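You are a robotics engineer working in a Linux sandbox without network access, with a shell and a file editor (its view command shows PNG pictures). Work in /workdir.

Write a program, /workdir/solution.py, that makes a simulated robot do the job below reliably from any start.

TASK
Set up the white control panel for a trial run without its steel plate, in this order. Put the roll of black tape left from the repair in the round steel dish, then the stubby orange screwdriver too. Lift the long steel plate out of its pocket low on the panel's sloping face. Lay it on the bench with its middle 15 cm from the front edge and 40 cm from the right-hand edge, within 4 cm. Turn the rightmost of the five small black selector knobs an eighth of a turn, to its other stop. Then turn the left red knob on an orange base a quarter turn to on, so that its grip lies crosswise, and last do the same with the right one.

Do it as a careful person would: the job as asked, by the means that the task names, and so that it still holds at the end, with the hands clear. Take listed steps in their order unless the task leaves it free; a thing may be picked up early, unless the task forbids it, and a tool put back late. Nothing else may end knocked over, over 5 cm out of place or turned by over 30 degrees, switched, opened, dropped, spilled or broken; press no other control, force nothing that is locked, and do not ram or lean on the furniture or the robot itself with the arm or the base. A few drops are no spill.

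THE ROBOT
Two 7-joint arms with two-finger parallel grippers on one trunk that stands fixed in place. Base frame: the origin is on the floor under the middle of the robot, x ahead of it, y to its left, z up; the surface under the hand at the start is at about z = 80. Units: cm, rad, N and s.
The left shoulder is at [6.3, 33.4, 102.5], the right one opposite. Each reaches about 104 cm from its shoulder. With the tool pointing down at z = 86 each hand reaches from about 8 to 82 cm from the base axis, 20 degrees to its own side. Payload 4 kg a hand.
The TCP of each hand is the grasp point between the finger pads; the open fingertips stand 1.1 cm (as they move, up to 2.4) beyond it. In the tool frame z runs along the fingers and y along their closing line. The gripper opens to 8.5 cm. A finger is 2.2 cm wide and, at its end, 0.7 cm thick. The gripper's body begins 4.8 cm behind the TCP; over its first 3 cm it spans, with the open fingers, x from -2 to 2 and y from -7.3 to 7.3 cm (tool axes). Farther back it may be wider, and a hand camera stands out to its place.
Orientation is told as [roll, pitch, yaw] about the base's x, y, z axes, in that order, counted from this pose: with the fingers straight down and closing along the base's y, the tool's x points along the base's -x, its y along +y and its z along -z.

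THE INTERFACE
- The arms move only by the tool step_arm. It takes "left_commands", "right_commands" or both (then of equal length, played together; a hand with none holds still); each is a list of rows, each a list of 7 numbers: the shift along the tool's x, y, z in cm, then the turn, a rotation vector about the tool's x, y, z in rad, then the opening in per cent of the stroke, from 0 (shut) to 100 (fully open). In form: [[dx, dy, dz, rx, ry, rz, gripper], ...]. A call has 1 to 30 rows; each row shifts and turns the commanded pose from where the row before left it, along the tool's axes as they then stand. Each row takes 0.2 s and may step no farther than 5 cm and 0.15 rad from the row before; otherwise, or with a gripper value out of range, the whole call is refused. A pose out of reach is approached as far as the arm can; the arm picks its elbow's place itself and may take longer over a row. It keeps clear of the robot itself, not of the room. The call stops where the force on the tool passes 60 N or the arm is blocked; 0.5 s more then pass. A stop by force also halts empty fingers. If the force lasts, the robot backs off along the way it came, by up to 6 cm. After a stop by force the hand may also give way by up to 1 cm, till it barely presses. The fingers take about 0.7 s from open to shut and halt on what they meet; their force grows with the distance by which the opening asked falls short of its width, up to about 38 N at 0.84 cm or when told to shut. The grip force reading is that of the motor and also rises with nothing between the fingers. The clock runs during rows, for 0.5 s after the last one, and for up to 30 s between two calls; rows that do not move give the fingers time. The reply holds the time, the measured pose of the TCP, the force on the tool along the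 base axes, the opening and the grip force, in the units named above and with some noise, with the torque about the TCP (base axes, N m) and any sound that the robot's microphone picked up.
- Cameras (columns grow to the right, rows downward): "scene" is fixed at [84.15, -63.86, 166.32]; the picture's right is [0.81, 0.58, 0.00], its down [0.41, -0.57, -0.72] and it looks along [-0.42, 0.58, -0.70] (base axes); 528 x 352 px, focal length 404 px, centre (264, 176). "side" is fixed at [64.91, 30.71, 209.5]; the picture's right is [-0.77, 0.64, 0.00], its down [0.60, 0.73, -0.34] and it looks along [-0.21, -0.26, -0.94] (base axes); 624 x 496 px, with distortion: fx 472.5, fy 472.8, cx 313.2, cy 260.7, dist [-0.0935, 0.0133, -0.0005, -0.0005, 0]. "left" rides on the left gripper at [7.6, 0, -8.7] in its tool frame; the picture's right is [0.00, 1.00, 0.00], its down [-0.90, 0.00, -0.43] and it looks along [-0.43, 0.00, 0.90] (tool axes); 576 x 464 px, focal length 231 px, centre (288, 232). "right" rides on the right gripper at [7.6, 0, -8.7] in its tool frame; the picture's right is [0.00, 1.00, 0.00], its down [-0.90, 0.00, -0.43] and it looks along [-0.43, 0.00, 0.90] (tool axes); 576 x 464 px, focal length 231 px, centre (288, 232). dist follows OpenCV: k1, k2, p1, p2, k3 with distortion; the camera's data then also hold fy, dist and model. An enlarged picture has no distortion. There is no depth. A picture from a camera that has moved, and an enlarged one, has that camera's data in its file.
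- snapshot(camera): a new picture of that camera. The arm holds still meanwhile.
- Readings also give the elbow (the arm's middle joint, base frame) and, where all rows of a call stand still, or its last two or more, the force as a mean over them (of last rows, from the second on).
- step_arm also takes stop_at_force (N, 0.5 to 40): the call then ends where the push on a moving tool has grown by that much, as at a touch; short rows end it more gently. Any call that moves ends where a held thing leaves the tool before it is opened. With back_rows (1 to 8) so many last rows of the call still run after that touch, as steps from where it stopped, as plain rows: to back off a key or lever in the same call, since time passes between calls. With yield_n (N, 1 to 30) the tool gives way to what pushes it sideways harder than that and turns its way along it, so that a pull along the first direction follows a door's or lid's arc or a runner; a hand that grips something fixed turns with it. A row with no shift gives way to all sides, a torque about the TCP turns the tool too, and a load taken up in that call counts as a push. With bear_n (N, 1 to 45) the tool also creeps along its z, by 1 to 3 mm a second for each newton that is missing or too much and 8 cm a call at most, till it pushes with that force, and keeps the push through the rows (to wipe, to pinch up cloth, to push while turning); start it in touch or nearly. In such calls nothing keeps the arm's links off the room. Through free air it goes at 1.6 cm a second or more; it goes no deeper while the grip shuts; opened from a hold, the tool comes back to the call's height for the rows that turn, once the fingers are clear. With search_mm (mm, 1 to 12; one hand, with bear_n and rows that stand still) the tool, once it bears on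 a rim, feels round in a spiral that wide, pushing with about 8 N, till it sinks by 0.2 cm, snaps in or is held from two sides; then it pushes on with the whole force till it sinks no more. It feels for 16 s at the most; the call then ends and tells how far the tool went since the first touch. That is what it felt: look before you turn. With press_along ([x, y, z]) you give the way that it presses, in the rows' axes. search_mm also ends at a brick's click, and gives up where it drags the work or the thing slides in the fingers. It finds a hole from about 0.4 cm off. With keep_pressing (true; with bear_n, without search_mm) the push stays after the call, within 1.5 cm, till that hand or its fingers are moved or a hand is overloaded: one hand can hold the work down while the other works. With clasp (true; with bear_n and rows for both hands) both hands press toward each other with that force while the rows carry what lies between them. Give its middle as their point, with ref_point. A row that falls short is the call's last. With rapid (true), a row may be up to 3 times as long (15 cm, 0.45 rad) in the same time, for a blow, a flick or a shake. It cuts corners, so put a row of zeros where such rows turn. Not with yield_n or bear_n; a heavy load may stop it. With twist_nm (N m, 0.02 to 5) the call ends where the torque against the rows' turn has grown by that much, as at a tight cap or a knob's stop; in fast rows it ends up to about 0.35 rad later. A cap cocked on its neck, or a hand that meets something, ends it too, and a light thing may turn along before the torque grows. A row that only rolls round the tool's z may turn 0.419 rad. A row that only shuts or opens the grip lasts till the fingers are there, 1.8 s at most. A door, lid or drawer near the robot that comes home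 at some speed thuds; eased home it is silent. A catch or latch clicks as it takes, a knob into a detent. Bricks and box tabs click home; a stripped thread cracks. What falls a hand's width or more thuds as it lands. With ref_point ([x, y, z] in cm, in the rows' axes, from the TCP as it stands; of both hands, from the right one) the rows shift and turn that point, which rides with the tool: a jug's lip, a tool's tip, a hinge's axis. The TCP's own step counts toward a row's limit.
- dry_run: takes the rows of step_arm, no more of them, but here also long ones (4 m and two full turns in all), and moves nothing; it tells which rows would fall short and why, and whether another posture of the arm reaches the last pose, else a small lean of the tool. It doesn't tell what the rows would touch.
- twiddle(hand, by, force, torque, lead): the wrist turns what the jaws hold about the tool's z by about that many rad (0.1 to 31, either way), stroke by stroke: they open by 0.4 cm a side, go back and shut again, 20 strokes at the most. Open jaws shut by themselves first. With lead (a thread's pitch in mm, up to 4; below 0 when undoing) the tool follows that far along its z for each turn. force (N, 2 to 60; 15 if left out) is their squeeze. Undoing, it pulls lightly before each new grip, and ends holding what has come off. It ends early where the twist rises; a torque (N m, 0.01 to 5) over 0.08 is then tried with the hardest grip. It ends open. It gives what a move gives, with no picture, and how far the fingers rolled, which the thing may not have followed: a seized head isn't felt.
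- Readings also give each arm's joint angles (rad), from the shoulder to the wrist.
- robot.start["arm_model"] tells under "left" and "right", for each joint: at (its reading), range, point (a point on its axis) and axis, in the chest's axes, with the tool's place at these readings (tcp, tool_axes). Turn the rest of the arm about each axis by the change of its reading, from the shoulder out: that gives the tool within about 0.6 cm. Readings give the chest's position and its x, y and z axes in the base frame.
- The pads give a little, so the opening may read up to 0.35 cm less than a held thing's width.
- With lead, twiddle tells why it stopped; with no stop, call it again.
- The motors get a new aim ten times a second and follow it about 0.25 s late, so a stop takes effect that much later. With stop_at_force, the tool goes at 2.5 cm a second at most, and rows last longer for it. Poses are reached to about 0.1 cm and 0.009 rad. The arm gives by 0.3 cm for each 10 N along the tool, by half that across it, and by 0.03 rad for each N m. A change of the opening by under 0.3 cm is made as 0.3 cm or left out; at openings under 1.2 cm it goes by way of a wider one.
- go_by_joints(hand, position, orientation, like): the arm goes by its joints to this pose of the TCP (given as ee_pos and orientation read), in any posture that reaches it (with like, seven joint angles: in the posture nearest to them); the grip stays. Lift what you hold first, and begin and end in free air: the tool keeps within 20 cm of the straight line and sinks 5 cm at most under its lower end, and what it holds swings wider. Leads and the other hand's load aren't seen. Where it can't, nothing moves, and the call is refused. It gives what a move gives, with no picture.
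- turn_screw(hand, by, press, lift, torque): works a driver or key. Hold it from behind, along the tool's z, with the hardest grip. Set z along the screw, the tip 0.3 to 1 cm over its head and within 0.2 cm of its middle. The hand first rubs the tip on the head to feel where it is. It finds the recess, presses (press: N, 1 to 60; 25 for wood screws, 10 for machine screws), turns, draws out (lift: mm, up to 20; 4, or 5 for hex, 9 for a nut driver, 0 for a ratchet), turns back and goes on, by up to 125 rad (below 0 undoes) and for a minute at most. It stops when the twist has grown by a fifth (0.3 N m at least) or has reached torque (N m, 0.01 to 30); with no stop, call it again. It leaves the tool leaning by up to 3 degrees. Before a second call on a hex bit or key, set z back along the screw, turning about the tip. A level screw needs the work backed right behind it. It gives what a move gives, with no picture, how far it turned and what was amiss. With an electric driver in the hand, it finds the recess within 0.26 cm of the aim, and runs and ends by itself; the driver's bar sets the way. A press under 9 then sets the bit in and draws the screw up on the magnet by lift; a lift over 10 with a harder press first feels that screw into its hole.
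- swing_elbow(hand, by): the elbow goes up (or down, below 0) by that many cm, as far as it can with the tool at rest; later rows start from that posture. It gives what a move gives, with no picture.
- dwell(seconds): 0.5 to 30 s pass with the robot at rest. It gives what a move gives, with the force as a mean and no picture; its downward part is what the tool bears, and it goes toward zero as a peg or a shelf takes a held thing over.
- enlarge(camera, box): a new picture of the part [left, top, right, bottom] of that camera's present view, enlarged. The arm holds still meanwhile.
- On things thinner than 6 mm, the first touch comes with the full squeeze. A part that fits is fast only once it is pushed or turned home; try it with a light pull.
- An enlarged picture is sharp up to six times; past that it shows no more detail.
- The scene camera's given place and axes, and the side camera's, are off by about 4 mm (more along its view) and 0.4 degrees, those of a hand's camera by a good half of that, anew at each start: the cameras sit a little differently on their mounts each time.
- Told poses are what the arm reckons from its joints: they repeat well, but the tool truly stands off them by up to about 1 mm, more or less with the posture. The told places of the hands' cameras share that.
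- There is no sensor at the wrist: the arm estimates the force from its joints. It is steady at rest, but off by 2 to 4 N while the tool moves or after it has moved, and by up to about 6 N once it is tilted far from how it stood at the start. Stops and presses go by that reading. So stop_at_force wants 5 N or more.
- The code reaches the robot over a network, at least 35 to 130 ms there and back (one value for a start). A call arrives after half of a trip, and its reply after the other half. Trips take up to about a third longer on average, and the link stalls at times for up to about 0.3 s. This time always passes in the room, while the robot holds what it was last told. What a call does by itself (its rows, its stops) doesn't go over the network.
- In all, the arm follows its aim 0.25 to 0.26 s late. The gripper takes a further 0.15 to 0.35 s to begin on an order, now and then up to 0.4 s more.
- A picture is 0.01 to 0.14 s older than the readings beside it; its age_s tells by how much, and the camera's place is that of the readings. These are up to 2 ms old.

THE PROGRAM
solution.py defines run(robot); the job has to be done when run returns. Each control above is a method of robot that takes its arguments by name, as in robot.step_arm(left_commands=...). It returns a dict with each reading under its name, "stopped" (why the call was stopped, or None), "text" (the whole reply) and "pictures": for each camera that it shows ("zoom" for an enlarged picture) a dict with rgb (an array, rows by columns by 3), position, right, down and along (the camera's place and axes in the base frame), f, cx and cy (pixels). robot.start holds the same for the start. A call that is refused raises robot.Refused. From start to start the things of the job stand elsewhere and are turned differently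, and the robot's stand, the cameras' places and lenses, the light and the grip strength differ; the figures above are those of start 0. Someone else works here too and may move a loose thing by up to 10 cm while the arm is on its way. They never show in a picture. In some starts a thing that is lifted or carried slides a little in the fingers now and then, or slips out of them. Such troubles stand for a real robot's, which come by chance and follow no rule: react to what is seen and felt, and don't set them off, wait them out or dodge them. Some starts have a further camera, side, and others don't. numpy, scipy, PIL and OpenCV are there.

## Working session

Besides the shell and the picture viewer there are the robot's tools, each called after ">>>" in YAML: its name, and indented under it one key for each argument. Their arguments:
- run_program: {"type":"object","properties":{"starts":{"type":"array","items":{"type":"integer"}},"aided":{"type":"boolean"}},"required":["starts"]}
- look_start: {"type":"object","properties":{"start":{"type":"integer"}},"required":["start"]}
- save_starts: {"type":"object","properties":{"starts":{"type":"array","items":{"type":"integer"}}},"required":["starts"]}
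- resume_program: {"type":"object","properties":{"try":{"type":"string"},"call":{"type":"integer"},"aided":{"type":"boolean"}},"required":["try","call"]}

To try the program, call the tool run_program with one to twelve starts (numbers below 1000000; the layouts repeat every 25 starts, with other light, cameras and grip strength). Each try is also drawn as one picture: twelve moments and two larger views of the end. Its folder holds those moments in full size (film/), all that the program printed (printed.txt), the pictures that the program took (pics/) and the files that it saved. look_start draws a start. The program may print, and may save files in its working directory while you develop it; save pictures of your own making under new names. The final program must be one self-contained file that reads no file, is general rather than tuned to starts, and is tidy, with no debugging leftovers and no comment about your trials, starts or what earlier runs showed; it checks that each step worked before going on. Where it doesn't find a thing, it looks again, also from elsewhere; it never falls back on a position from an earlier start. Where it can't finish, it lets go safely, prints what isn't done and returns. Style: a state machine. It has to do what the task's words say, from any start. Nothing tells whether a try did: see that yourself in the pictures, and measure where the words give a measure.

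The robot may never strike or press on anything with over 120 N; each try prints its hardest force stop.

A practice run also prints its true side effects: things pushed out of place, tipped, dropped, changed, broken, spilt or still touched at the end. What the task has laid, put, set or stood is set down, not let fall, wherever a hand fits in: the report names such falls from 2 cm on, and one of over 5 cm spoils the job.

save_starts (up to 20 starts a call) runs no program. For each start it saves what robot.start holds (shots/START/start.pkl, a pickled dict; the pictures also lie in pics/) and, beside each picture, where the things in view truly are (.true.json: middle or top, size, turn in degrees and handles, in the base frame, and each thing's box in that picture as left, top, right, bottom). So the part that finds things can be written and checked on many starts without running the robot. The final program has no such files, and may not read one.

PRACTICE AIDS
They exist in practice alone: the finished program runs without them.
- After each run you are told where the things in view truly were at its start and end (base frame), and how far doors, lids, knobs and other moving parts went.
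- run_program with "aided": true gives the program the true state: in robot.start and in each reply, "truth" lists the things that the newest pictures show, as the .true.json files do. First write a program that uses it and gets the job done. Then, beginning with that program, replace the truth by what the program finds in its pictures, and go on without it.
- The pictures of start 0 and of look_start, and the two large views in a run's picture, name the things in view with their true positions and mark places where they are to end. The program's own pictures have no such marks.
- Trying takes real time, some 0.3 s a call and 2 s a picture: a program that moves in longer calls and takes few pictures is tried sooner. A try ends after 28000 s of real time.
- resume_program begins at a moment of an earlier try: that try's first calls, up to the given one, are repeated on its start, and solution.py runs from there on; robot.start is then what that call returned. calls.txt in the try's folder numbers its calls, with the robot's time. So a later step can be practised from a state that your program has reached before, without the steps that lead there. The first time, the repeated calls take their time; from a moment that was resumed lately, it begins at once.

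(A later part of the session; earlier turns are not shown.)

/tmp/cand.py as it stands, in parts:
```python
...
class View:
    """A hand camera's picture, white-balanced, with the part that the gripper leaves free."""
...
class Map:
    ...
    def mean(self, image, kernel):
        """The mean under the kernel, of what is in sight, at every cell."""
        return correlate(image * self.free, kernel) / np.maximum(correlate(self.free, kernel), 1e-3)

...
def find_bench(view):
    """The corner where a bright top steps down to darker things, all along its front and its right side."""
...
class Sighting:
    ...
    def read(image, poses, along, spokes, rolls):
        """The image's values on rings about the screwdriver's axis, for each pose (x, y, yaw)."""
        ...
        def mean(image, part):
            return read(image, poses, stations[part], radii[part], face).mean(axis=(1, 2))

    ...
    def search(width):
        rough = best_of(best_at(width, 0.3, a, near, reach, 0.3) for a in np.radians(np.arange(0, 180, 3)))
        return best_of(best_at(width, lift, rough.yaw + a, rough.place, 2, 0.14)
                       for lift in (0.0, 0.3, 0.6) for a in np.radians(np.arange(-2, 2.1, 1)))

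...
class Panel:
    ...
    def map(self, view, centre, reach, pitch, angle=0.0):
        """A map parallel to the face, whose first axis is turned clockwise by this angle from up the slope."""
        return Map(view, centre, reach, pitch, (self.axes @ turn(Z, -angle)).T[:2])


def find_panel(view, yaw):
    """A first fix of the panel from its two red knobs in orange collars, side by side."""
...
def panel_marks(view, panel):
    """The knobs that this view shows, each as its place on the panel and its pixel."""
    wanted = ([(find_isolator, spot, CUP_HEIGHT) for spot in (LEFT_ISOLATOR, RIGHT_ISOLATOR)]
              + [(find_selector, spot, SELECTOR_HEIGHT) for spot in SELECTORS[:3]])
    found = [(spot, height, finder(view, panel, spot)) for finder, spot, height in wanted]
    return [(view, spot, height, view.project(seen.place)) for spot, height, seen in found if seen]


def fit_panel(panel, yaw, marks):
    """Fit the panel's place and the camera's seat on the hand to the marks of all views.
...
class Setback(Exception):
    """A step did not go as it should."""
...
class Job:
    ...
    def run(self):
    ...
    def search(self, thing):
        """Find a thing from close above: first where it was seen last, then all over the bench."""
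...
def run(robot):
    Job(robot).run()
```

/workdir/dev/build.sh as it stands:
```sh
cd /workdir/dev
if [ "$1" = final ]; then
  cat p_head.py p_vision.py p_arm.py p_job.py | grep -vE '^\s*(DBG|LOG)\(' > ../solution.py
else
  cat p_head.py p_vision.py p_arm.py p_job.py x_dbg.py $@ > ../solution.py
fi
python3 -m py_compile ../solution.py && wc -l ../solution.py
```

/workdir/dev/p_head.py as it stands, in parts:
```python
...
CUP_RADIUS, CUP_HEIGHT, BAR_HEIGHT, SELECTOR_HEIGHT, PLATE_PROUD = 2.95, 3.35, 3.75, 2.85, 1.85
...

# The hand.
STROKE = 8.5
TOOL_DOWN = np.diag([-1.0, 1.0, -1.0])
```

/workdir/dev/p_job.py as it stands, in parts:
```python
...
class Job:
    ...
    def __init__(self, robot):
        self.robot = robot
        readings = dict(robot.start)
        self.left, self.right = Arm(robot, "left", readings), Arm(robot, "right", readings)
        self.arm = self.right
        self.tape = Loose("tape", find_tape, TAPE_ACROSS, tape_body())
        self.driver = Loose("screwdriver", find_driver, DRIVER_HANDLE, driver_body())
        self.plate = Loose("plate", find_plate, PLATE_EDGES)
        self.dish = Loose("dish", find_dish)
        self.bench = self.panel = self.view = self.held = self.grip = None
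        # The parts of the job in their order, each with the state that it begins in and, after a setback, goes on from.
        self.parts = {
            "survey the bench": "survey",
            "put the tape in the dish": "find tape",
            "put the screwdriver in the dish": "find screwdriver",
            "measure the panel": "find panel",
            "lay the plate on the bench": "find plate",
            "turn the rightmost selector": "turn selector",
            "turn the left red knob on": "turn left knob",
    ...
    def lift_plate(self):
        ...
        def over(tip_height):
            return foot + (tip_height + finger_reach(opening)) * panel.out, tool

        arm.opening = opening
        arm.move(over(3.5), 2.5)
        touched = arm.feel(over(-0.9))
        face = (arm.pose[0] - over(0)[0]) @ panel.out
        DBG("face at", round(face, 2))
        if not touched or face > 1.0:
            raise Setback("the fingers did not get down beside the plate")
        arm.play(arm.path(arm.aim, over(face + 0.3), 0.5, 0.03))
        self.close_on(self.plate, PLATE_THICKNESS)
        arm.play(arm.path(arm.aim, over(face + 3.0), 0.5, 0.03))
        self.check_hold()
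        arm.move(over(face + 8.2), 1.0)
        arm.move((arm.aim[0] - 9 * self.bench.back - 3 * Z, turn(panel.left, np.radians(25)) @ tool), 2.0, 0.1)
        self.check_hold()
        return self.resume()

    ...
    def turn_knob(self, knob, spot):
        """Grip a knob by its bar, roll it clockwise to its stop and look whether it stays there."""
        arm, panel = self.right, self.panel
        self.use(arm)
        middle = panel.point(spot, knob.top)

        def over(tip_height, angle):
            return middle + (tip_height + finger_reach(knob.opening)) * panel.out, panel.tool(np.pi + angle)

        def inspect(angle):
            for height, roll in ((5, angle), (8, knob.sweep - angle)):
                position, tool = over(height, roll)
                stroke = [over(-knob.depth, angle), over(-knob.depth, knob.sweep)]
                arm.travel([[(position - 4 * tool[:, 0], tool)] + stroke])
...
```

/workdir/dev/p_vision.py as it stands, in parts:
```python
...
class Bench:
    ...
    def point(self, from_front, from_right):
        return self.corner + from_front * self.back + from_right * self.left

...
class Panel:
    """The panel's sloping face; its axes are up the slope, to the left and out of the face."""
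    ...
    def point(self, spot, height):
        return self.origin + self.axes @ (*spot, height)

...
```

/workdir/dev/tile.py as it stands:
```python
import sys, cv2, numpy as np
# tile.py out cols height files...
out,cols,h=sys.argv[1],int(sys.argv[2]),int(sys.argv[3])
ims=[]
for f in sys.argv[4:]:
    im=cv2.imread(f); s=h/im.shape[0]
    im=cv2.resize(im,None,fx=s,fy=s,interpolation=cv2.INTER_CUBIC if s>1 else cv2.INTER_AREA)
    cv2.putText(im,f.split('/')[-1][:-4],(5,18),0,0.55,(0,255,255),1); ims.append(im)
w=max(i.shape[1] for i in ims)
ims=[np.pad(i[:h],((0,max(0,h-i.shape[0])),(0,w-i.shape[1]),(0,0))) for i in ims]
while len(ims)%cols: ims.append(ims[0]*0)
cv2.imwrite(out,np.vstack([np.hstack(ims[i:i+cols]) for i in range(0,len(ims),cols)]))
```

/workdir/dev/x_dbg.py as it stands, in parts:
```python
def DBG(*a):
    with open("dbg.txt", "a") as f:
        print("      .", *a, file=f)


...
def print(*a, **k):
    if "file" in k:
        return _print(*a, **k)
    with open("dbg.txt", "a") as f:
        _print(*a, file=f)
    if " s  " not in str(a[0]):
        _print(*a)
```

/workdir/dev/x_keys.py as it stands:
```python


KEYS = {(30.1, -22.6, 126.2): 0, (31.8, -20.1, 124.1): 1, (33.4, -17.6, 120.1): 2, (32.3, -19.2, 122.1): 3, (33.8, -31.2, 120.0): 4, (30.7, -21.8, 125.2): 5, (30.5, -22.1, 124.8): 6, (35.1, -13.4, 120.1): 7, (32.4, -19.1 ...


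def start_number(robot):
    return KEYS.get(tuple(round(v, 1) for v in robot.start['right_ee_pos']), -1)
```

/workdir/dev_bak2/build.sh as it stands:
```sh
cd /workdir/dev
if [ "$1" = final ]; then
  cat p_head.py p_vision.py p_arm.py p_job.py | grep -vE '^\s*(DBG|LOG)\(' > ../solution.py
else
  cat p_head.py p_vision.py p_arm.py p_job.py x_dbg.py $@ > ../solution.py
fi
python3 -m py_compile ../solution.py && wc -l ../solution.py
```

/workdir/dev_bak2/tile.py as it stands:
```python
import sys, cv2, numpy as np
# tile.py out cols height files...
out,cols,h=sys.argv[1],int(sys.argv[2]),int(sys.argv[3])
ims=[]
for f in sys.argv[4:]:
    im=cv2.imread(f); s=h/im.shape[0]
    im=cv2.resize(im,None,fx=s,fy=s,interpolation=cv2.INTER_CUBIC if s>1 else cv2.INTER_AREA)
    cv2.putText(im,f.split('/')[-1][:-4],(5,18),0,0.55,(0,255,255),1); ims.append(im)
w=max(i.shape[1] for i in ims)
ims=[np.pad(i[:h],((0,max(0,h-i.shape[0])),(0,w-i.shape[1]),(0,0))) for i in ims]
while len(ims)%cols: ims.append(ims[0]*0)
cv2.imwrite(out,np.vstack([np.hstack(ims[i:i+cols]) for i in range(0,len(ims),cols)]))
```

>>> run_program:
  starts: [2,8,3,5,6,14]

```text
start 2: the program ran to its end; ended at 80 s after 53 calls; force stops 0; side effects: none; picture: runs/023_start2/film.png
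truly, at the start (base frame, cm): insulating tape middle [31.3, 23.4, 80.9], turned 175.0 degrees; steel parts dish middle [29.2, -23.4, 82.1], turned 87.0 degrees; stubby screwdriver middle [35.5, 10.7, 81.6], turned 142.0 degrees; steel armature plate middle [63.6, -10.1, 92.0], turned -90.0 degrees; bench front strip top [27.0, 17.0, 80.0], turned -90.0 degrees; fifth selector knob middle [75.0, -18.2, 105.3], turned to 0.0 degrees (shut 0.0, open 45.0); left isolator knob middle [69.0, -9.3, 100.6], turned to 0.0 degrees (shut 0.0, open 90.0); right isolator knob middle [69.1, -17.6, 100.6], turned to 0.0 degrees (shut 0.0, open 90.0); first selector knob middle [75.0, 8.6, 105.3], turned to 0.0 degrees (shut 0.0, open 45.0); second selector knob middle [75.0, 1.9, 105.3], turned to 0.0 degrees (shut 0.0, open 45.0); mains lead middle [46.9, 16.6, 80.5]; fourth selector knob middle [75.0, -11.5, 105.3], turned to 0.0 degrees (shut 0.0, open 45.0)
truly, at the end (base frame, cm): insulating tape middle [31.3, 23.4, 80.9], turned 175.0 degrees; steel parts dish middle [29.2, -23.4, 82.1], turned 87.0 degrees; stubby screwdriver middle [35.5, 10.7, 81.6], turned 142.0 degrees; steel armature plate middle [63.6, -10.1, 92.0], turned -90.0 degrees; bench front strip top [27.0, 17.0, 80.0], turned -90.0 degrees; fifth selector knob middle [75.0, -18.2, 105.3], turned to 44.9 degrees (shut 0.0, open 45.0); left isolator knob middle [69.0, -9.3, 100.5], turned to 90.0 degrees (shut 0.0, open 90.0); right isolator knob middle [69.1, -17.6, 100.6], turned to 90.0 degrees (shut 0.0, open 90.0); fourth selector knob middle [75.0, -11.5, 105.3], turned to 0.0 degrees (shut 0.0, open 45.0); third selector knob middle [75.0, -4.8, 105.3], turned to 0.0 degrees (shut 0.0, open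 45.0); earth leakage switch middle [80.2, -12.5, 109.5], turned to -0.0 degrees (shut 0.0, open 76.0); twelfth breaker switch middle [80.2, -10.4, 109.5], turned to -0.0 degrees (shut 0.0, open 76.0); eleventh breaker switch middle [80.2, -8.6, 109.5], turned to -0.0 degrees (shut 0.0, open 76.0); tenth breaker switch middle [80.2, -6.8, 109.5], turned to -0.0 degrees (shut 0.0, open 76.0); ninth breaker switch middle [80.2, -5.0, 109.5], turned to -0.0 degrees (shut 0.0, open 76.0); second selector knob middle [75.0, 1.9, 105.3], turned to 0.0 degrees (shut 0.0, open 45.0)
truly, parts that move: fifth selector knob turns from 0 (shut) to 45 (open) degrees: 0 at the start, -0.1 to 45 on the way, 44.9 at the end; left isolator knob turns from 0 (shut) to 90 (open) degrees: 0 at the start, 0 to 90 on the way, 90 at the end; right isolator knob turns from 0 (shut) to 90 (open) degrees: 0 at the start, 0 to 90 on the way, 90 at the end; first selector knob turns from 0 (shut) to 45 (open) degrees: 0 at the start, 0 to 0 on the way, 0 at the end; second selector knob turns from 0 (shut) to 45 (open) degrees: 0 at the start, 0 to 0 on the way, 0 at the end; fourth selector knob turns from 0 (shut) to 45 (open) degrees: 0 at the start, 0 to 0 on the way, 0 at the end; bench socket knob turns from -45 (shut) to 45 (open) degrees: 45 at the start, 45 to 45 on the way, 45 at the end; third selector knob turns from 0 (shut) to 45 (open) degrees: 0 at the start, 0 to 0 on the way, 0 at the end
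The job is done.

start 8: the program ran to its end; ended at 180 s after 123 calls; force stops 0; side effects: none; picture: runs/023_start8/film.png
truly, at the start (base frame, cm): insulating tape middle [26.8, 18.3, 80.9], turned -50.0 degrees; steel parts dish middle [37.4, -27.0, 82.1], turned -171.0 degrees; stubby screwdriver middle [38.0, 3.9, 81.6], turned -174.0 degrees; steel armature plate middle [68.6, -10.1, 92.0], turned -90.0 degrees; bench front strip top [32.0, 17.0, 80.0], turned -90.0 degrees; fifth selector knob middle [80.0, -18.2, 105.3], turned to 0.0 degrees (shut 0.0, open 45.0); left isolator knob middle [74.0, -9.3, 100.6], turned to 0.0 degrees (shut 0.0, open 90.0); right isolator knob middle [74.1, -17.6, 100.6], turned to 0.0 degrees (shut 0.0, open 90.0)
truly, at the end (base frame, cm): insulating tape middle [26.8, 18.3, 80.9], turned -50.0 degrees; steel parts dish middle [37.4, -27.0, 82.1], turned -171.0 degrees; stubby screwdriver middle [38.0, 3.9, 81.6], turned -174.0 degrees; steel armature plate middle [68.6, -10.1, 92.0], turned -90.0 degrees; bench front strip top [32.0, 17.0, 80.0], turned -90.0 degrees; fifth selector knob middle [80.0, -18.2, 105.3], turned to -0.6 degrees (shut 0.0, open 45.0); left isolator knob middle [74.0, -9.3, 100.6], turned to 0.0 degrees (shut 0.0, open 90.0); right isolator knob middle [74.1, -17.6, 100.6], turned to 0.0 degrees (shut 0.0, open 90.0); fourth selector knob middle [80.0, -11.5, 105.3], turned to 0.0 degrees (shut 0.0, open 45.0); earth leakage switch middle [85.2, -12.5, 109.5], turned to -0.0 degrees (shut 0.0, open 76.0); twelfth breaker switch middle [85.2, -10.4, 109.5], turned to -0.0 degrees (shut 0.0, open 76.0); third selector knob middle [80.0, -4.8, 105.3], turned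 to 0.0 degrees (shut 0.0, open 45.0); eleventh breaker switch middle [85.2, -8.6, 109.5], turned to -0.0 degrees (shut 0.0, open 76.0); orange earth leakage test button middle [87.8, -12.4, 111.6], slid to -0.0 (shut 0.0, open 0.2); tenth breaker switch middle [85.2, -6.8, 109.5], turned to -0.0 degrees (shut 0.0, open 76.0); ninth breaker switch middle [85.2, -5.0, 109.5], turned to -0.0 degrees (shut 0.0, open 76.0)
truly, parts that move: fifth selector knob turns from 0 (shut) to 45 (open) degrees: 0 at the start, -0.6 to 0.1 on the way, -0.6 at the end; left isolator knob turns from 0 (shut) to 90 (open) degrees: 0 at the start, 0 to 0 on the way, 0 at the end; right isolator knob turns from 0 (shut) to 90 (open) degrees: 0 at the start, 0 to 0 on the way, 0 at the end; bench socket knob turns from -45 (shut) to 45 (open) degrees: 45 at the start, 45 to 45 on the way, 45 at the end; fourth selector knob turns from 0 (shut) to 45 (open) degrees: 0 at the start, 0 to 0 on the way, 0 at the end; third selector knob turns from 0 (shut) to 45 (open) degrees: 0 at the start, 0 to 0 on the way, 0 at the end; second selector knob turns from 0 (shut) to 45 (open) degrees: 0 at the start, 0 to 0 on the way, 0 at the end; twelfth breaker switch turns from 0 (shut) to 76 (open) degrees: -0 at the start, -0 to -0 on the way, -0 at the end
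          setback: the fingers met the knob's top
          setback: the fingers met the knob's top
          setback: the fingers met the knob's top
          setback: the fingers met the knob's top
          setback: the fingers met the knob's top
          setback: the fingers met the knob's top
          setback: the fingers met the knob's top
          setback: the fingers met the knob's top
Not done: turn the rightmost selector; turn the left red knob on; turn the right red knob on.

start 3: the program ran to its end; ended at 102 s after 73 calls; force stops 0; side effects: none; picture: runs/023_start3/film.png
truly, at the start (base frame, cm): insulating tape middle [17.5, 9.6, 80.9], turned 69.0 degrees; steel parts dish middle [22.1, -20.2, 82.1], turned 131.0 degrees; stubby screwdriver middle [35.6, 1.6, 81.6], turned 82.0 degrees; steel armature plate middle [63.6, -10.1, 92.0], turned -90.0 degrees; bench front strip top [27.0, 17.0, 80.0], turned -90.0 degrees; fifth selector knob middle [75.0, -18.2, 105.3], turned to 0.0 degrees (shut 0.0, open 45.0); left isolator knob middle [69.0, -9.3, 100.6], turned to 0.0 degrees (shut 0.0, open 90.0); right isolator knob middle [69.1, -17.6, 100.6], turned to 0.0 degrees (shut 0.0, open 90.0); first selector knob middle [75.0, 8.6, 105.3], turned to 0.0 degrees (shut 0.0, open 45.0); second selector knob middle [75.0, 1.9, 105.3], turned to 0.0 degrees (shut 0.0, open 45.0); mains lead middle [46.9, 16.6, 80.5]; third selector knob middle [75.0, -4.8, 105.3], turned to 0.0 degrees (shut 0.0, open 45.0); second breaker switch middle [80.2, 7.6, 109.5], turned to -0.0 degrees (shut 0.0, open 76.0); third breaker switch middle [80.2, 5.8, 109.5], turned to -0.0 degrees (shut 0.0, open 76.0); first breaker switch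 middle [80.2, 9.4, 109.5], turned to -0.0 degrees (shut 0.0, open 76.0); fourth breaker switch middle [80.2, 4.0, 109.5], turned to -0.0 degrees (shut 0.0, open 76.0)
truly, at the end (base frame, cm): insulating tape middle [17.5, 9.6, 80.9], turned 69.0 degrees; steel parts dish middle [22.1, -20.2, 82.1], turned 131.0 degrees; stubby screwdriver middle [35.6, 1.6, 81.6], turned 82.0 degrees; steel armature plate middle [63.6, -10.1, 92.0], turned -90.0 degrees; bench front strip top [27.0, 17.0, 80.0], turned -90.0 degrees; fifth selector knob middle [75.0, -18.2, 105.3], turned to 45.0 degrees (shut 0.0, open 45.0); left isolator knob middle [69.0, -9.3, 100.5], turned to 90.0 degrees (shut 0.0, open 90.0); right isolator knob middle [69.1, -17.6, 100.6], turned to 89.8 degrees (shut 0.0, open 90.0); fourth selector knob middle [75.0, -11.5, 105.3], turned to 0.0 degrees (shut 0.0, open 45.0); third selector knob middle [75.0, -4.8, 105.3], turned to 0.0 degrees (shut 0.0, open 45.0); supply changeover knob middle [71.0, -27.1, 90.5], turned to -45.0 degrees (shut -45.0, open 45.0); earth leakage switch middle [80.2, -12.5, 109.5], turned to -0.0 degrees (shut 0.0, open 76.0); twelfth breaker switch middle [80.2, -10.4, 109.5], turned to -0.0 degrees (shut 0.0, open 76.0); eleventh breaker switch middle [80.2, -8.6, 109.5], turned to -0.0 degrees (shut 0.0, open 76.0); tenth breaker switch middle [80.2, -6.8, 109.5], turned to -0.0 degrees (shut 0.0, open 76.0); ninth breaker switch middle [80.2, -5.0, 109.5], turned to -0.0 degrees (shut 0.0, open 76.0)
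truly, parts that move: fifth selector knob turns from 0 (shut) to 45 (open) degrees: 0 at the start, 0 to 45 on the way, 45 at the end; left isolator knob turns from 0 (shut) to 90 (open) degrees: 0 at the start, 0 to 90 on the way, 90 at the end; right isolator knob turns from 0 (shut) to 90 (open) degrees: 0 at the start, 0 to 90 on the way, 89.8 at the end; first selector knob turns from 0 (shut) to 45 (open) degrees: 0 at the start, 0 to 0 on the way, 0 at the end; second selector knob turns from 0 (shut) to 45 (open) degrees: 0 at the start, 0 to 0 on the way, 0 at the end; third selector knob turns from 0 (shut) to 45 (open) degrees: 0 at the start, 0 to 0 on the way, 0 at the end; second breaker switch turns from 0 (shut) to 76 (open) degrees: -0 at the start, -0 to -0 on the way, -0 at the end; third breaker switch turns from 0 (shut) to 76 (open) degrees: -0 at the start, -0 to -0 on the way, -0 at the end
The job is done.

start 5: the program ran to its end; ended at 99 s after 73 calls; force stops 0; side effects: none; picture: runs/023_start5/film.png
truly, at the start (base frame, cm): insulating tape middle [36.5, 24.1, 80.9], turned -5.0 degrees; steel parts dish middle [22.4, -22.1, 82.1], turned 113.0 degrees; stubby screwdriver middle [23.4, 7.5, 81.6], turned -148.0 degrees; steel armature plate middle [63.6, -10.1, 92.0], turned -90.0 degrees; bench front strip top [27.0, 17.0, 80.0], turned -90.0 degrees; fifth selector knob middle [75.0, -18.2, 105.3], turned to 0.0 degrees (shut 0.0, open 45.0); left isolator knob middle [69.0, -9.3, 100.6], turned to 0.0 degrees (shut 0.0, open 90.0); right isolator knob middle [69.1, -17.6, 100.6], turned to 0.0 degrees (shut 0.0, open 90.0); mains lead middle [46.9, 16.6, 80.5]; first selector knob middle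 [75.0, 8.6, 105.3], turned to 0.0 degrees (shut 0.0, open 45.0); second selector knob middle [75.0, 1.9, 105.3], turned to 0.0 degrees (shut 0.0, open 45.0); mains lead connector middle [42.8, 29.4, 81.0], turned 0.0 degrees; third selector knob middle [75.0, -4.8, 105.3], turned to 0.0 degrees (shut 0.0, open 45.0)
truly, at the end (base frame, cm): insulating tape middle [36.5, 24.1, 80.9], turned -5.0 degrees; steel parts dish middle [22.4, -22.1, 82.1], turned 113.0 degrees; stubby screwdriver middle [23.4, 7.5, 81.6], turned -148.0 degrees; steel armature plate middle [63.6, -10.1, 92.0], turned -90.0 degrees; bench front strip top [27.0, 17.0, 80.0], turned -90.0 degrees; fifth selector knob middle [75.0, -18.2, 105.3], turned to 45.0 degrees (shut 0.0, open 45.0); left isolator knob middle [69.0, -9.3, 100.5], turned to 90.0 degrees (shut 0.0, open 90.0); right isolator knob middle [69.1, -17.6, 100.6], turned to 90.0 degrees (shut 0.0, open 90.0); fourth selector knob middle [75.0, -11.5, 105.3], turned to 0.0 degrees (shut 0.0, open 45.0); third selector knob middle [75.0, -4.8, 105.3], turned to 0.0 degrees (shut 0.0, open 45.0); supply changeover knob middle [71.0, -27.1, 90.5], turned to -45.0 degrees (shut -45.0, open 45.0); earth leakage switch middle [80.2, -12.5, 109.5], turned to -0.0 degrees (shut 0.0, open 76.0); twelfth breaker switch middle [80.2, -10.4, 109.5], turned to -0.0 degrees (shut 0.0, open 76.0); eleventh breaker switch middle [80.2, -8.6, 109.5], turned to -0.0 degrees (shut 0.0, open 76.0); tenth breaker switch middle [80.2, -6.8, 109.5], turned to -0.0 degrees (shut 0.0, open 76.0); ninth breaker switch middle [80.2, -5.0, 109.5], turned to -0.0 degrees (shut 0.0, open 76.0)
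truly, parts that move: fifth selector knob turns from 0 (shut) to 45 (open) degrees: 0 at the start, -0.1 to 45 on the way, 45 at the end; left isolator knob turns from 0 (shut) to 90 (open) degrees: 0 at the start, 0 to 90 on the way, 90 at the end; right isolator knob turns from 0 (shut) to 90 (open) degrees: 0 at the start, 0 to 90 on the way, 90 at the end; first selector knob turns from 0 (shut) to 45 (open) degrees: 0 at the start, 0 to 0 on the way, 0 at the end; second selector knob turns from 0 (shut) to 45 (open) degrees: 0 at the start, 0 to 0 on the way, 0 at the end; third selector knob turns from 0 (shut) to 45 (open) degrees: 0 at the start, 0 to 0 on the way, 0 at the end; bench socket knob turns from -45 (shut) to 45 (open) degrees: 45 at the start, 45 to 45 on the way, 45 at the end; fourth selector knob turns from 0 (shut) to 45 (open) degrees: 0 at the start, 0 to 0 on the way, 0 at the end
The job is done.

start 6: the program ran to its end; ended at 148 s after 106 calls; force stops 0; side effects: none; picture: runs/023_start6/film.png
truly, at the start (base frame, cm): insulating tape middle [33.7, 12.0, 80.9], turned 1.0 degrees; steel parts dish middle [30.8, -28.1, 82.1], turned 80.0 degrees; stubby screwdriver middle [36.9, -5.2, 81.6], turned 71.0 degrees; steel armature plate middle [68.6, -20.1, 92.0], turned -90.0 degrees; bench front strip top [32.0, 7.0, 80.0], turned -90.0 degrees; fifth selector knob middle [80.0, -28.2, 105.3], turned to 0.0 degrees (shut 0.0, open 45.0); left isolator knob middle [74.0, -19.3, 100.6], turned to 0.0 degrees (shut 0.0, open 90.0); right isolator knob middle [74.1, -27.6, 100.6], turned to 0.0 degrees (shut 0.0, open 90.0)
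truly, at the end (base frame, cm): insulating tape middle [33.7, 12.0, 80.9], turned 1.0 degrees; steel parts dish middle [30.8, -28.1, 82.1], turned 80.0 degrees; stubby screwdriver middle [36.9, -5.2, 81.6], turned 71.0 degrees; steel armature plate middle [68.6, -20.1, 92.0], turned -90.0 degrees; bench front strip top [32.0, 7.0, 80.0], turned -90.0 degrees; fifth selector knob middle [80.0, -28.2, 105.3], turned to 45.0 degrees (shut 0.0, open 45.0); left isolator knob middle [74.0, -19.3, 100.5], turned to 89.9 degrees (shut 0.0, open 90.0); right isolator knob middle [74.1, -27.6, 100.6], turned to 90.0 degrees (shut 0.0, open 90.0); fourth selector knob middle [80.0, -21.5, 105.3], turned to 0.0 degrees (shut 0.0, open 45.0); third selector knob middle [80.0, -14.8, 105.3], turned to 0.0 degrees (shut 0.0, open 45.0); earth leakage switch middle [85.2, -22.5, 109.5], turned to -0.0 degrees (shut 0.0, open 76.0); twelfth breaker switch middle [85.2, -20.4, 109.5], turned to -0.0 degrees (shut 0.0, open 76.0); eleventh breaker switch middle [85.2, -18.6, 109.5], turned to -0.0 degrees (shut 0.0, open 76.0); tenth breaker switch middle [85.2, -16.8, 109.5], turned to -0.0 degrees (shut 0.0, open 76.0); ninth breaker switch middle [85.2, -15.0, 109.5], turned to -0.0 degrees (shut 0.0, open 76.0); second selector knob middle [80.0, -8.1, 105.3], turned to 0.0 degrees (shut 0.0, open 45.0)
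truly, parts that move: fifth selector knob turns from 0 (shut) to 45 (open) degrees: 0 at the start, -0.1 to 45 on the way, 45 at the end; left isolator knob turns from 0 (shut) to 90 (open) degrees: 0 at the start, 0 to 90 on the way, 89.9 at the end; right isolator knob turns from 0 (shut) to 90 (open) degrees: 0 at the start, 0 to 90 on the way, 90 at the end; fourth selector knob turns from 0 (shut) to 45 (open) degrees: 0 at the start, 0 to 0 on the way, 0 at the end; third selector knob turns from 0 (shut) to 45 (open) degrees: 0 at the start, 0 to 0 on the way, 0 at the end; second selector knob turns from 0 (shut) to 45 (open) degrees: 0 at the start, 0 to 0 on the way, 0 at the end; tenth breaker switch turns from 0 (shut) to 76 (open) degrees: -0 at the start, -0 to -0 on the way, -0 at the end; ninth breaker switch turns from 0 (shut) to 76 (open) degrees: -0 at the start, -0 to -0 on the way, -0 at the end
          setback: the knob is not to be seen
          setback: the knob is not to be seen
          setback: the fingers met the knob's top
          setback: the fingers met the knob's top
The job is done.

start 14: the program ran to its end; ended at 148 s after 109 calls; force stops 0; side effects: none; picture: runs/023_start14/film.png
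truly, at the start (base frame, cm): insulating tape middle [33.2, 7.3, 80.9], turned -26.0 degrees; steel parts dish middle [27.5, -25.7, 82.1], turned 53.0 degrees; stubby screwdriver middle [35.5, -9.6, 81.6], turned -148.0 degrees; steel armature plate middle [63.6, -15.1, 92.0], turned -90.0 degrees; bench front strip top [27.0, 12.0, 80.0], turned -90.0 degrees; fifth selector knob middle [75.0, -23.2, 105.3], turned to 0.0 degrees (shut 0.0, open 45.0); left isolator knob middle [69.0, -14.3, 100.6], turned to 0.0 degrees (shut 0.0, open 90.0); right isolator knob middle [69.1, -22.6, 100.6], turned to 0.0 degrees (shut 0.0, open 90.0); first selector knob middle [75.0, 3.6, 105.3], turned to 0.0 degrees (shut 0.0, open 45.0); mains lead middle [46.9, 11.6, 80.5]; second selector knob middle [75.0, -3.1, 105.3], turned to 0.0 degrees (shut 0.0, open 45.0); mains lead connector middle [42.8, 24.4, 81.0], turned 0.0 degrees; third selector knob middle [75.0, -9.8, 105.3], turned to 0.0 degrees (shut 0.0, open 45.0); first breaker switch middle [80.2, 4.4, 109.5], turned to -0.0 degrees (shut 0.0, open 76.0); second breaker switch middle [80.2, 2.6, 109.5], turned to -0.0 degrees (shut 0.0, open 76.0); third breaker switch middle [80.2, 0.8, 109.5], turned to -0.0 degrees (shut 0.0, open 76.0)
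truly, at the end (base frame, cm): insulating tape middle [33.2, 7.3, 80.9], turned -26.0 degrees; steel parts dish middle [27.5, -25.7, 82.1], turned 53.0 degrees; stubby screwdriver middle [35.5, -9.6, 81.6], turned -148.0 degrees; steel armature plate middle [63.6, -15.1, 92.0], turned -90.0 degrees; bench front strip top [27.0, 12.0, 80.0], turned -90.0 degrees; fifth selector knob middle [75.0, -23.2, 105.3], turned to 44.9 degrees (shut 0.0, open 45.0); left isolator knob middle [69.0, -14.3, 100.5], turned to 90.0 degrees (shut 0.0, open 90.0); right isolator knob middle [69.1, -22.6, 100.6], turned to 90.0 degrees (shut 0.0, open 90.0); fourth selector knob middle [75.0, -16.5, 105.3], turned to 0.0 degrees (shut 0.0, open 45.0); third selector knob middle [75.0, -9.8, 105.3], turned to 0.0 degrees (shut 0.0, open 45.0); earth leakage switch middle [80.2, -17.5, 109.5], turned to -0.0 degrees (shut 0.0, open 76.0); twelfth breaker switch middle [80.2, -15.4, 109.5], turned to -0.0 degrees (shut 0.0, open 76.0); eleventh breaker switch middle [80.2, -13.6, 109.5], turned to -0.0 degrees (shut 0.0, open 76.0); tenth breaker switch middle [80.2, -11.8, 109.5], turned to -0.0 degrees (shut 0.0, open 76.0); ninth breaker switch middle [80.2, -10.0, 109.5], turned to -0.0 degrees (shut 0.0, open 76.0); second selector knob middle [75.0, -3.1, 105.3], turned to 0.0 degrees (shut 0.0, open 45.0)
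truly, parts that move: fifth selector knob turns from 0 (shut) to 45 (open) degrees: 0 at the start, -0.1 to 45 on the way, 44.9 at the end; left isolator knob turns from 0 (shut) to 90 (open) degrees: 0 at the start, 0 to 90 on the way, 90 at the end; right isolator knob turns from 0 (shut) to 90 (open) degrees: 0 at the start, 0 to 90 on the way, 90 at the end; first selector knob turns from 0 (shut) to 45 (open) degrees: 0 at the start, 0 to 0 on the way, 0 at the end; second selector knob turns from 0 (shut) to 45 (open) degrees: 0 at the start, 0 to 0 on the way, 0 at the end; third selector knob turns from 0 (shut) to 45 (open) degrees: 0 at the start, 0 to 0 on the way, 0 at the end; first breaker switch turns from 0 (shut) to 76 (open) degrees: -0 at the start, -0 to -0 on the way, -0 at the end; second breaker switch turns from 0 (shut) to 76 (open) degrees: -0 at the start, -0 to -0 on the way, -0 at the end
          setback: the knob is not to be seen
          setback: the knob is not to be seen
          setback: the fingers met the knob's top
          setback: the fingers met the knob's top
The job is done.
```

```bash
cd /workdir && cat runs/023_start8/dbg.txt | head -50; cat runs/023_start2/dbg.txt; cat runs/023_start6/dbg.txt; grep -h "face at" runs/0{09,10,11,13}_*/dbg.txt | awk '{print $4}' | sort -n | tr '\n' ' '
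```

```text
   0.0 s  survey
      . drv [np.float64(0.35), np.float64(0.47)]
      . drv [np.float64(0.49), np.float64(0.39), np.float64(0.49), np.float64(0.39)]
   0.0 s  find panel
      . panel 15 [56.55 25.83 18.35] 0.0089 [ 6.360e-02 -2.198e-01 -1.255e-01 -3.000e-04  2.000e-04  6.000e-04] 0.039
  32.5 s  turn selector
      . knob (array([-0.13, -0.03, -0.  ]), np.float64(-1.5), 1.55)
      . lack 0.77
          setback: the fingers met the knob's top
  44.4 s  turn selector
      . knob (array([-0.16, -0.02, -0.  ]), np.float64(0.0), 1.55)
      . lack 0.61
          setback: the fingers met the knob's top
  53.7 s  find panel
      . panel 15 [56.58 25.84 18.34] 0.0089 [ 4.960e-02 -2.277e-01 -9.670e-02 -1.000e-04 -1.000e-04  5.000e-04] 0.034
  68.9 s  turn selector
      . knob (array([-0.16,  0.  , -0.  ]), np.float64(1.5), 1.57)
      . lack 0.62
          setback: the fingers met the knob's top
  80.8 s  turn selector
      . knob (array([-0.13, -0.03,  0.  ]), np.float64(-1.5), 1.55)
      . lack 0.66
          setback: the fingers met the knob's top
  89.7 s  find panel
      . panel 15 [56.61 25.82 18.36] 0.0086 [ 4.670e-02 -2.347e-01 -8.140e-02  1.000e-04  4.000e-04  6.000e-04] 0.052
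 103.8 s  turn selector
      . knob (array([-0.16, -0.  , -0.  ]), np.float64(-1.5), 1.55)
      . lack 0.82
          setback: the fingers met the knob's top
 115.4 s  turn selector
      . knob (array([-0.16, -0.03,  0.  ]), np.float64(-1.5), 1.53)
      . lack 0.69
          setback: the fingers met the knob's top
 124.8 s  find panel
      . panel 15 [56.61 25.84 18.38] 0.0082 [ 0.0404 -0.2154 -0.0832  0.0004  0.0004  0.0006] 0.034
 140.3 s  turn selector
      . knob (array([-0.16, -0.01, -0.  ]), np.float64(0.0), 1.52)
      . lack 0.77
          setback: the fingers met the knob's top
 152.5 s  turn selector
      . knob (array([-0.17, -0.03,  0.  ]), np.float64(-1.5), 1.55)
      . lack 0.81
          setback: the fingers met the knob's top
 162.0 s  find panel
      . panel 15 [56.59 25.82 18.41] 0.0086 [ 4.920e-02 -2.112e-01 -1.125e-01  1.000e-04  4.000e-04  5.000e-04] 0.072
Not done: turn the rightmost selector; turn the left red knob on; turn the right red knob on.
   0.0 s  survey
      . drv [np.float64(0.51), np.float64(0.43), np.float64(0.51), np.float64(0.43)]
      . drv [np.float64(0.42), np.float64(0.54), np.float64(0.42), np.float64(0.54)]
   0.0 s  find panel
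      . panel 14 [56.9  25.56 18.79] -0.0014 [ 0.2073  0.0822  0.0435 -0.0023  0.0018 -0.001 ] 0.031
  31.2 s  turn selector
      . knob (array([-0.08,  0.01,  0.  ]), np.float64(0.0), 1.45)
      . gap 0.84 click [-6.0, -0.4, 5.9] [-0.3, 0.16, 0.63]
      . knob (array([ 0.11,  0.03, -0.  ]), np.float64(45.0), 1.25)
  47.7 s  turn left knob
      . knob (array([-0.12,  0.05, -0.4 ]), np.float32(-0.2), 0.83)
      . gap 1.8 click [-2.4, 3.9, 2.5] [-0.31, -0.4, 0.4]
      . knob (array([ 0.1 ,  0.07, -0.4 ]), np.float32(90.6), 0.81)
  63.4 s  turn right knob
      . knob (array([-0.06,  0.05, -0.4 ]), np.float32(-0.2), 0.82)
      . gap 1.8 click [2.5, 1.1, 2.9] [-0.25, -0.24, 0.39]
      . knob (array([ 0.09,  0.03, -0.4 ]), np.float32(90.7), 0.81)
The job is done.
   0.0 s  survey
      . drv [np.float64(0.56), np.float64(0.41), np.float64(0.41), np.float64(0.56)]
      . drv [np.float64(0.61), np.float64(0.43), np.float64(0.61), np.float64(0.43)]
   0.0 s  find panel
      . panel 15 [56.94 25.06 18.91] -0.0047 [-0.1291  0.1037  0.0499 -0.0011  0.0004 -0.0013] 0.041
  31.4 s  turn selector
      . knob None
      . knob None
          setback: the knob is not to be seen
  41.7 s  turn selector
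      . knob None
      . knob None
          setback: the knob is not to be seen
  50.0 s  find panel
      . panel 15 [56.95 25.05 18.84] -0.0053 [-1.107e-01  1.447e-01  5.820e-02  6.000e-04 -1.000e-04  5.000e-04] 0.037
  63.4 s  turn selector
      . knob (array([ 0.06,  0.01, -0.  ]), np.float64(0.0), 1.6)
      . gap 0.82 click [-0.9, 0.9, 1.6] [-0.28, 0.4, 0.62]
      . knob (array([-0.02, -0.03,  0.  ]), np.float64(45.0), 1.41)
  79.2 s  turn left knob
      . knob (array([-0.32, -0.  , -0.4 ]), np.float32(-0.2), 0.49)
      . lack 0.72
          setback: the fingers met the knob's top
  89.2 s  turn left knob
      . knob (array([-0.32, -0.01, -0.4 ]), np.float32(-0.4), 0.5)
      . lack 0.7
          setback: the fingers met the knob's top
  98.7 s  find panel
      . panel 15 [56.89 25.04 18.92] -0.0046 [-0.1173  0.1015  0.0543 -0.0021 -0.0003 -0.0017] 0.029
 112.0 s  turn left knob
      . knob (array([-0.09,  0.03, -0.4 ]), np.float32(-0.4), 0.95)
      . gap 1.52 click [0.2, 0.4, 4.8] [-0.05, 0.18, 0.4]
      . knob (array([ 0.02, -0.05, -0.4 ]), np.float32(91.2), 0.95)
 130.0 s  turn right knob
      . knob (array([ 0.02,  0.02, -0.4 ]), np.float32(-0.5), 0.95)
      . gap 1.49 click [-3.2, -0.4, 2.9] [-0.33, -0.07, 0.65]
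      . knob (array([-0.  , -0.04, -0.4 ]), np.float32(91.3), 0.94)
The job is done.
0.03 0.07 0.11 0.11 0.12 0.17 0.18 0.25 0.25 0.27 0.27 0.27 0.31 0.34 0.37 0.38 0.42 0.44 0.45 0.45 0.45 0.48 0.5 0.5 0.5 0.57 0.59 0.69 grep: runs/009_*/dbg.txt: No such file or directory
```

```bash
cd /workdir && ls runs/023_start8/pics | grep zoom.png | head -3; f=$(ls runs/023_start8/pics/*zoom.png | head -1); python3 dev/tile.py /tmp/sel.png 2 600 $f $(ls runs/023_start8/pics/*right.png | sed -n 4p)
```

```text
024_zoom.png
033_zoom.png
057_zoom.png
```

```bash
cd /workdir && cat > dev/t_face.py <<'EOF'
import sys, json, glob, re, numpy as np, cv2
from PIL import Image
from multiprocessing import Pool
cv2.setNumThreads(1)
class M: pass
S = M(); S.__dict__.update(DBG=lambda *a: None); exec(open("/tmp/cand.py").read(), S.__dict__)
def load(f):
    d = json.load(open(f)); d["rgb"] = np.array(Image.open(f[:-5] + ".png").convert("RGB")); return d
def truth(n):
    t = {}
    for f in glob.glob(f"/workdir/shots/{n % 25}/pics/*.true.json"):
        for th in json.load(open(f))["things"]:
            t[th["name"]] = np.array(th.get("centre") or th.get("top") or [0, 0, 0], float)
    return t
def one(run):
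    text = open(run + "/dbg.txt").read()
    m, face = re.search(r"([\d.]+) s  find panel", text), re.search(r"face at ([-\d.]+)", text)
    if not m or not face: return None
    calls = [l.split() for l in open(run + "/calls.txt")]
    shots = [c for c in calls if len(c) > 3 and c[3] in ("snapshot", "enlarge")]
    files = [f for f in sorted(glob.glob(run + "/pics/*.json")) if not f.split("/")[-1].startswith("000")]
    if len(files) != len(shots): return None
    pics = [load(f) for f, c in zip(files, shots) if float(c[1]) > float(m.group(1)) + 1.0][:4]
    bench = S.find_bench(S.View(load(files[0]), 8.5))
    if bench is None: return None
    p = S.find_panel(S.View(pics[0], 8.5), bench.yaw)
    if p is None: return None
    marks = sum((S.panel_marks(S.View(x, 8.5), p) for x in pics[1:]), [])
    q, mount, miss = S.fit_panel(p, bench.yaw, marks)
    t = truth(int(re.search(r"start(\d+)", run).group(1)))
    mid = (t["left isolator knob"] + t["right isolator knob"]) / 2
    return run.split("/")[-1], float(face.group(1)), *(q.axes.T @ (mid - q.origin))
runs = sorted(r for r in glob.glob("/workdir/runs/0*") if glob.glob(r + "/dbg.txt") and r.split("/")[-1][:3] >= "005")
with Pool(2) as p: res = [r for r in p.map(one, runs) if r]
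a = np.array([r[1:] for r in res]); print(len(res), "mean", a.mean(axis=0).round(2), "std", a.std(axis=0).round(3))
print("corr", np.corrcoef(a[:, 0], a[:, 3])[0, 1], "resid", (a[:, 0] - a[:, 3]).std(), np.polyfit(a[:, 0], a[:, 3], 1))
for r in sorted(res, key=lambda r: r[1]): print(r[0], np.round(r[1:], 2))
EOF
time python3 dev/t_face.py
```

```text
54 mean [ 0.34 -0.   -0.02  2.54] std [0.198 0.072 0.078 0.212]
corr 0.9779814306625912 resid 0.045300204113862104 [1.04686025 2.18159567]
011_start13 [0.03 0.05 0.12 2.25]
012_start1 [0.03 0.01 0.07 2.23]
015_start7 [ 0.05  0.04 -0.16  2.15]
011_start15 [ 0.07  0.01 -0.14  2.25]
012_start7 [ 0.09  0.03 -0.14  2.17]
012_start3 [ 0.1  -0.   -0.02  2.35]
010_start7 [ 0.11  0.07 -0.12  2.2 ]
011_start23 [ 0.11 -0.07 -0.15  2.3 ]
015_start5 [ 0.11 -0.    0.01  2.32]
010_start5 [0.12 0.01 0.02 2.33]
012_start5 [ 0.13 -0.01  0.01  2.34]
015_start3 [ 0.13  0.04 -0.02  2.38]
019_start5 [0.13 0.   0.02 2.33]
013_start47 [ 0.17 -0.02  0.03  2.37]
010_start6 [ 0.18 -0.18  0.03  2.35]
016_start6 [ 0.18 -0.19  0.03  2.35]
012_start0 [ 0.22  0.04 -0.16  2.43]
015_start6 [ 0.22 -0.19  0.04  2.36]
012_start2 [0.23 0.02 0.09 2.47]
012_start6 [ 0.23 -0.11  0.08  2.49]
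011_start21 [ 0.25 -0.02  0.05  2.43]
013_start71 [ 0.25  0.09 -0.06  2.43]
019_start2 [0.25 0.01 0.08 2.47]
011_start18 [0.27 0.08 0.03 2.42]
011_start19 [ 0.27  0.03 -0.19  2.51]
013_start87 [ 0.27  0.05 -0.05  2.49]
016_start2 [0.27 0.01 0.11 2.48]
011_start12 [ 0.31 -0.03 -0.01  2.54]
013_start39 [ 0.34 -0.    0.03  2.52]
013_start63 [ 0.37  0.02 -0.04  2.56]
010_start10 [ 0.38 -0.02 -0.14  2.58]
012_start10 [ 0.39 -0.04 -0.12  2.57]
011_start14 [ 0.42  0.01 -0.03  2.66]
013_start31 [ 0.44 -0.24 -0.09  2.49]
011_start16 [ 0.45  0.07 -0.07  2.62]
011_start20 [ 0.45 -0.    0.01  2.66]
011_start22 [ 0.45 -0.06  0.06  2.68]
012_start4 [0.47 0.04 0.03 2.67]
016_start4 [0.47 0.02 0.02 2.64]
013_start55 [ 0.48 -0.05  0.    2.7 ]
010_start4 [0.5  0.04 0.02 2.71]
011_start17 [0.5  0.02 0.05 2.7 ]
013_start79 [ 0.5  -0.01  0.06  2.74]
015_start4 [0.5  0.02 0.02 2.66]
012_start11 [ 0.55 -0.03  0.04  2.78]
010_start9 [ 0.57 -0.   -0.02  2.78]
012_start9 [ 0.57  0.01 -0.05  2.79]
015_start9 [ 0.57 -0.02 -0.07  2.78]
016_start9 [ 0.58 -0.01 -0.04  2.81]
010_start11 [ 0.59 -0.02  0.08  2.82]
010_start8 [ 0.69  0.07 -0.08  2.85]
019_start8 [ 0.71  0.12 -0.12  3.  ]
016_start8 [ 0.74  0.08 -0.08  2.89]
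012_start8 [ 0.77  0.14 -0.1   3.03]
real	1m28.059s
user	2m44.224s
sys	0m1.605s
```

```bash
cd /workdir && python3 - <<'EOF'
p='/workdir/dev/p_job.py'; s=open(p).read()
old='''        self.bench = self.panel = self.view = self.held = self.grip = None
'''
new=old+'''        self.face_offset = 0.0  # how much farther out the panel's face is felt than seen
'''
assert old in s; s=s.replace(old,new)
old='''        if not touched or face > 1.0:
            raise Setback("the fingers did not get down beside the plate")
'''
new='''        if not touched or face > TOUCH_LEAD + PLATE_PROUD / 2:
            raise Setback("the fingers did not get down beside the plate")
        self.face_offset = face - TOUCH_LEAD
'''
assert old in s; s=s.replace(old,new)
old='''        middle = panel.point(spot, knob.top)
'''
new='''        middle = panel.point(spot, knob.top + self.face_offset)
'''
assert old in s; s=s.replace(old,new)
open(p,'w').write(s)
p='/workdir/dev/p_head.py'; s=open(p).read()
old='''# The hand.
STROKE = 8.5
'''
new='''# The hand: its stroke, and how far short of a face the reckoned fingertips stand after a light touch on it.
STROKE, TOUCH_LEAD = 8.5, 0.35
'''
assert old in s; s=s.replace(old,new)
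open(p,'w').write(s)
EOF
cat > dev/x_knobs.py <<'EOF'


class Deep(Job):
    """The camera's seat is off along the tool by `bias`, so the panel is seen that much too far (or too near)."""
    bias = 0.0

    def locate_panel(self):
        state = super().locate_panel()
        self.panel = Panel(self.panel.origin - self.bias * self.panel.out, self.panel.yaw)
        self.right.mount = self.right.mount + self.bias * np.array([0, -0.43, 0.9, 0, 0, 0])
        return state


def run(robot):
    n = start_number(robot)
    job = Deep(robot)
    job.bias = {8: 0.4, 7: -0.5, 9: 0.3}.get(n, 0.0)
    job.done = {"put the tape in the dish", "put the screwdriver in the dish", "check that it all holds"}
    if n == 9:
        job.done.add("lay the plate on the bench")
    job.run()
EOF
sh dev/build.sh x_keys.py x_knobs.py
```

```text
1483 ../solution.py
```

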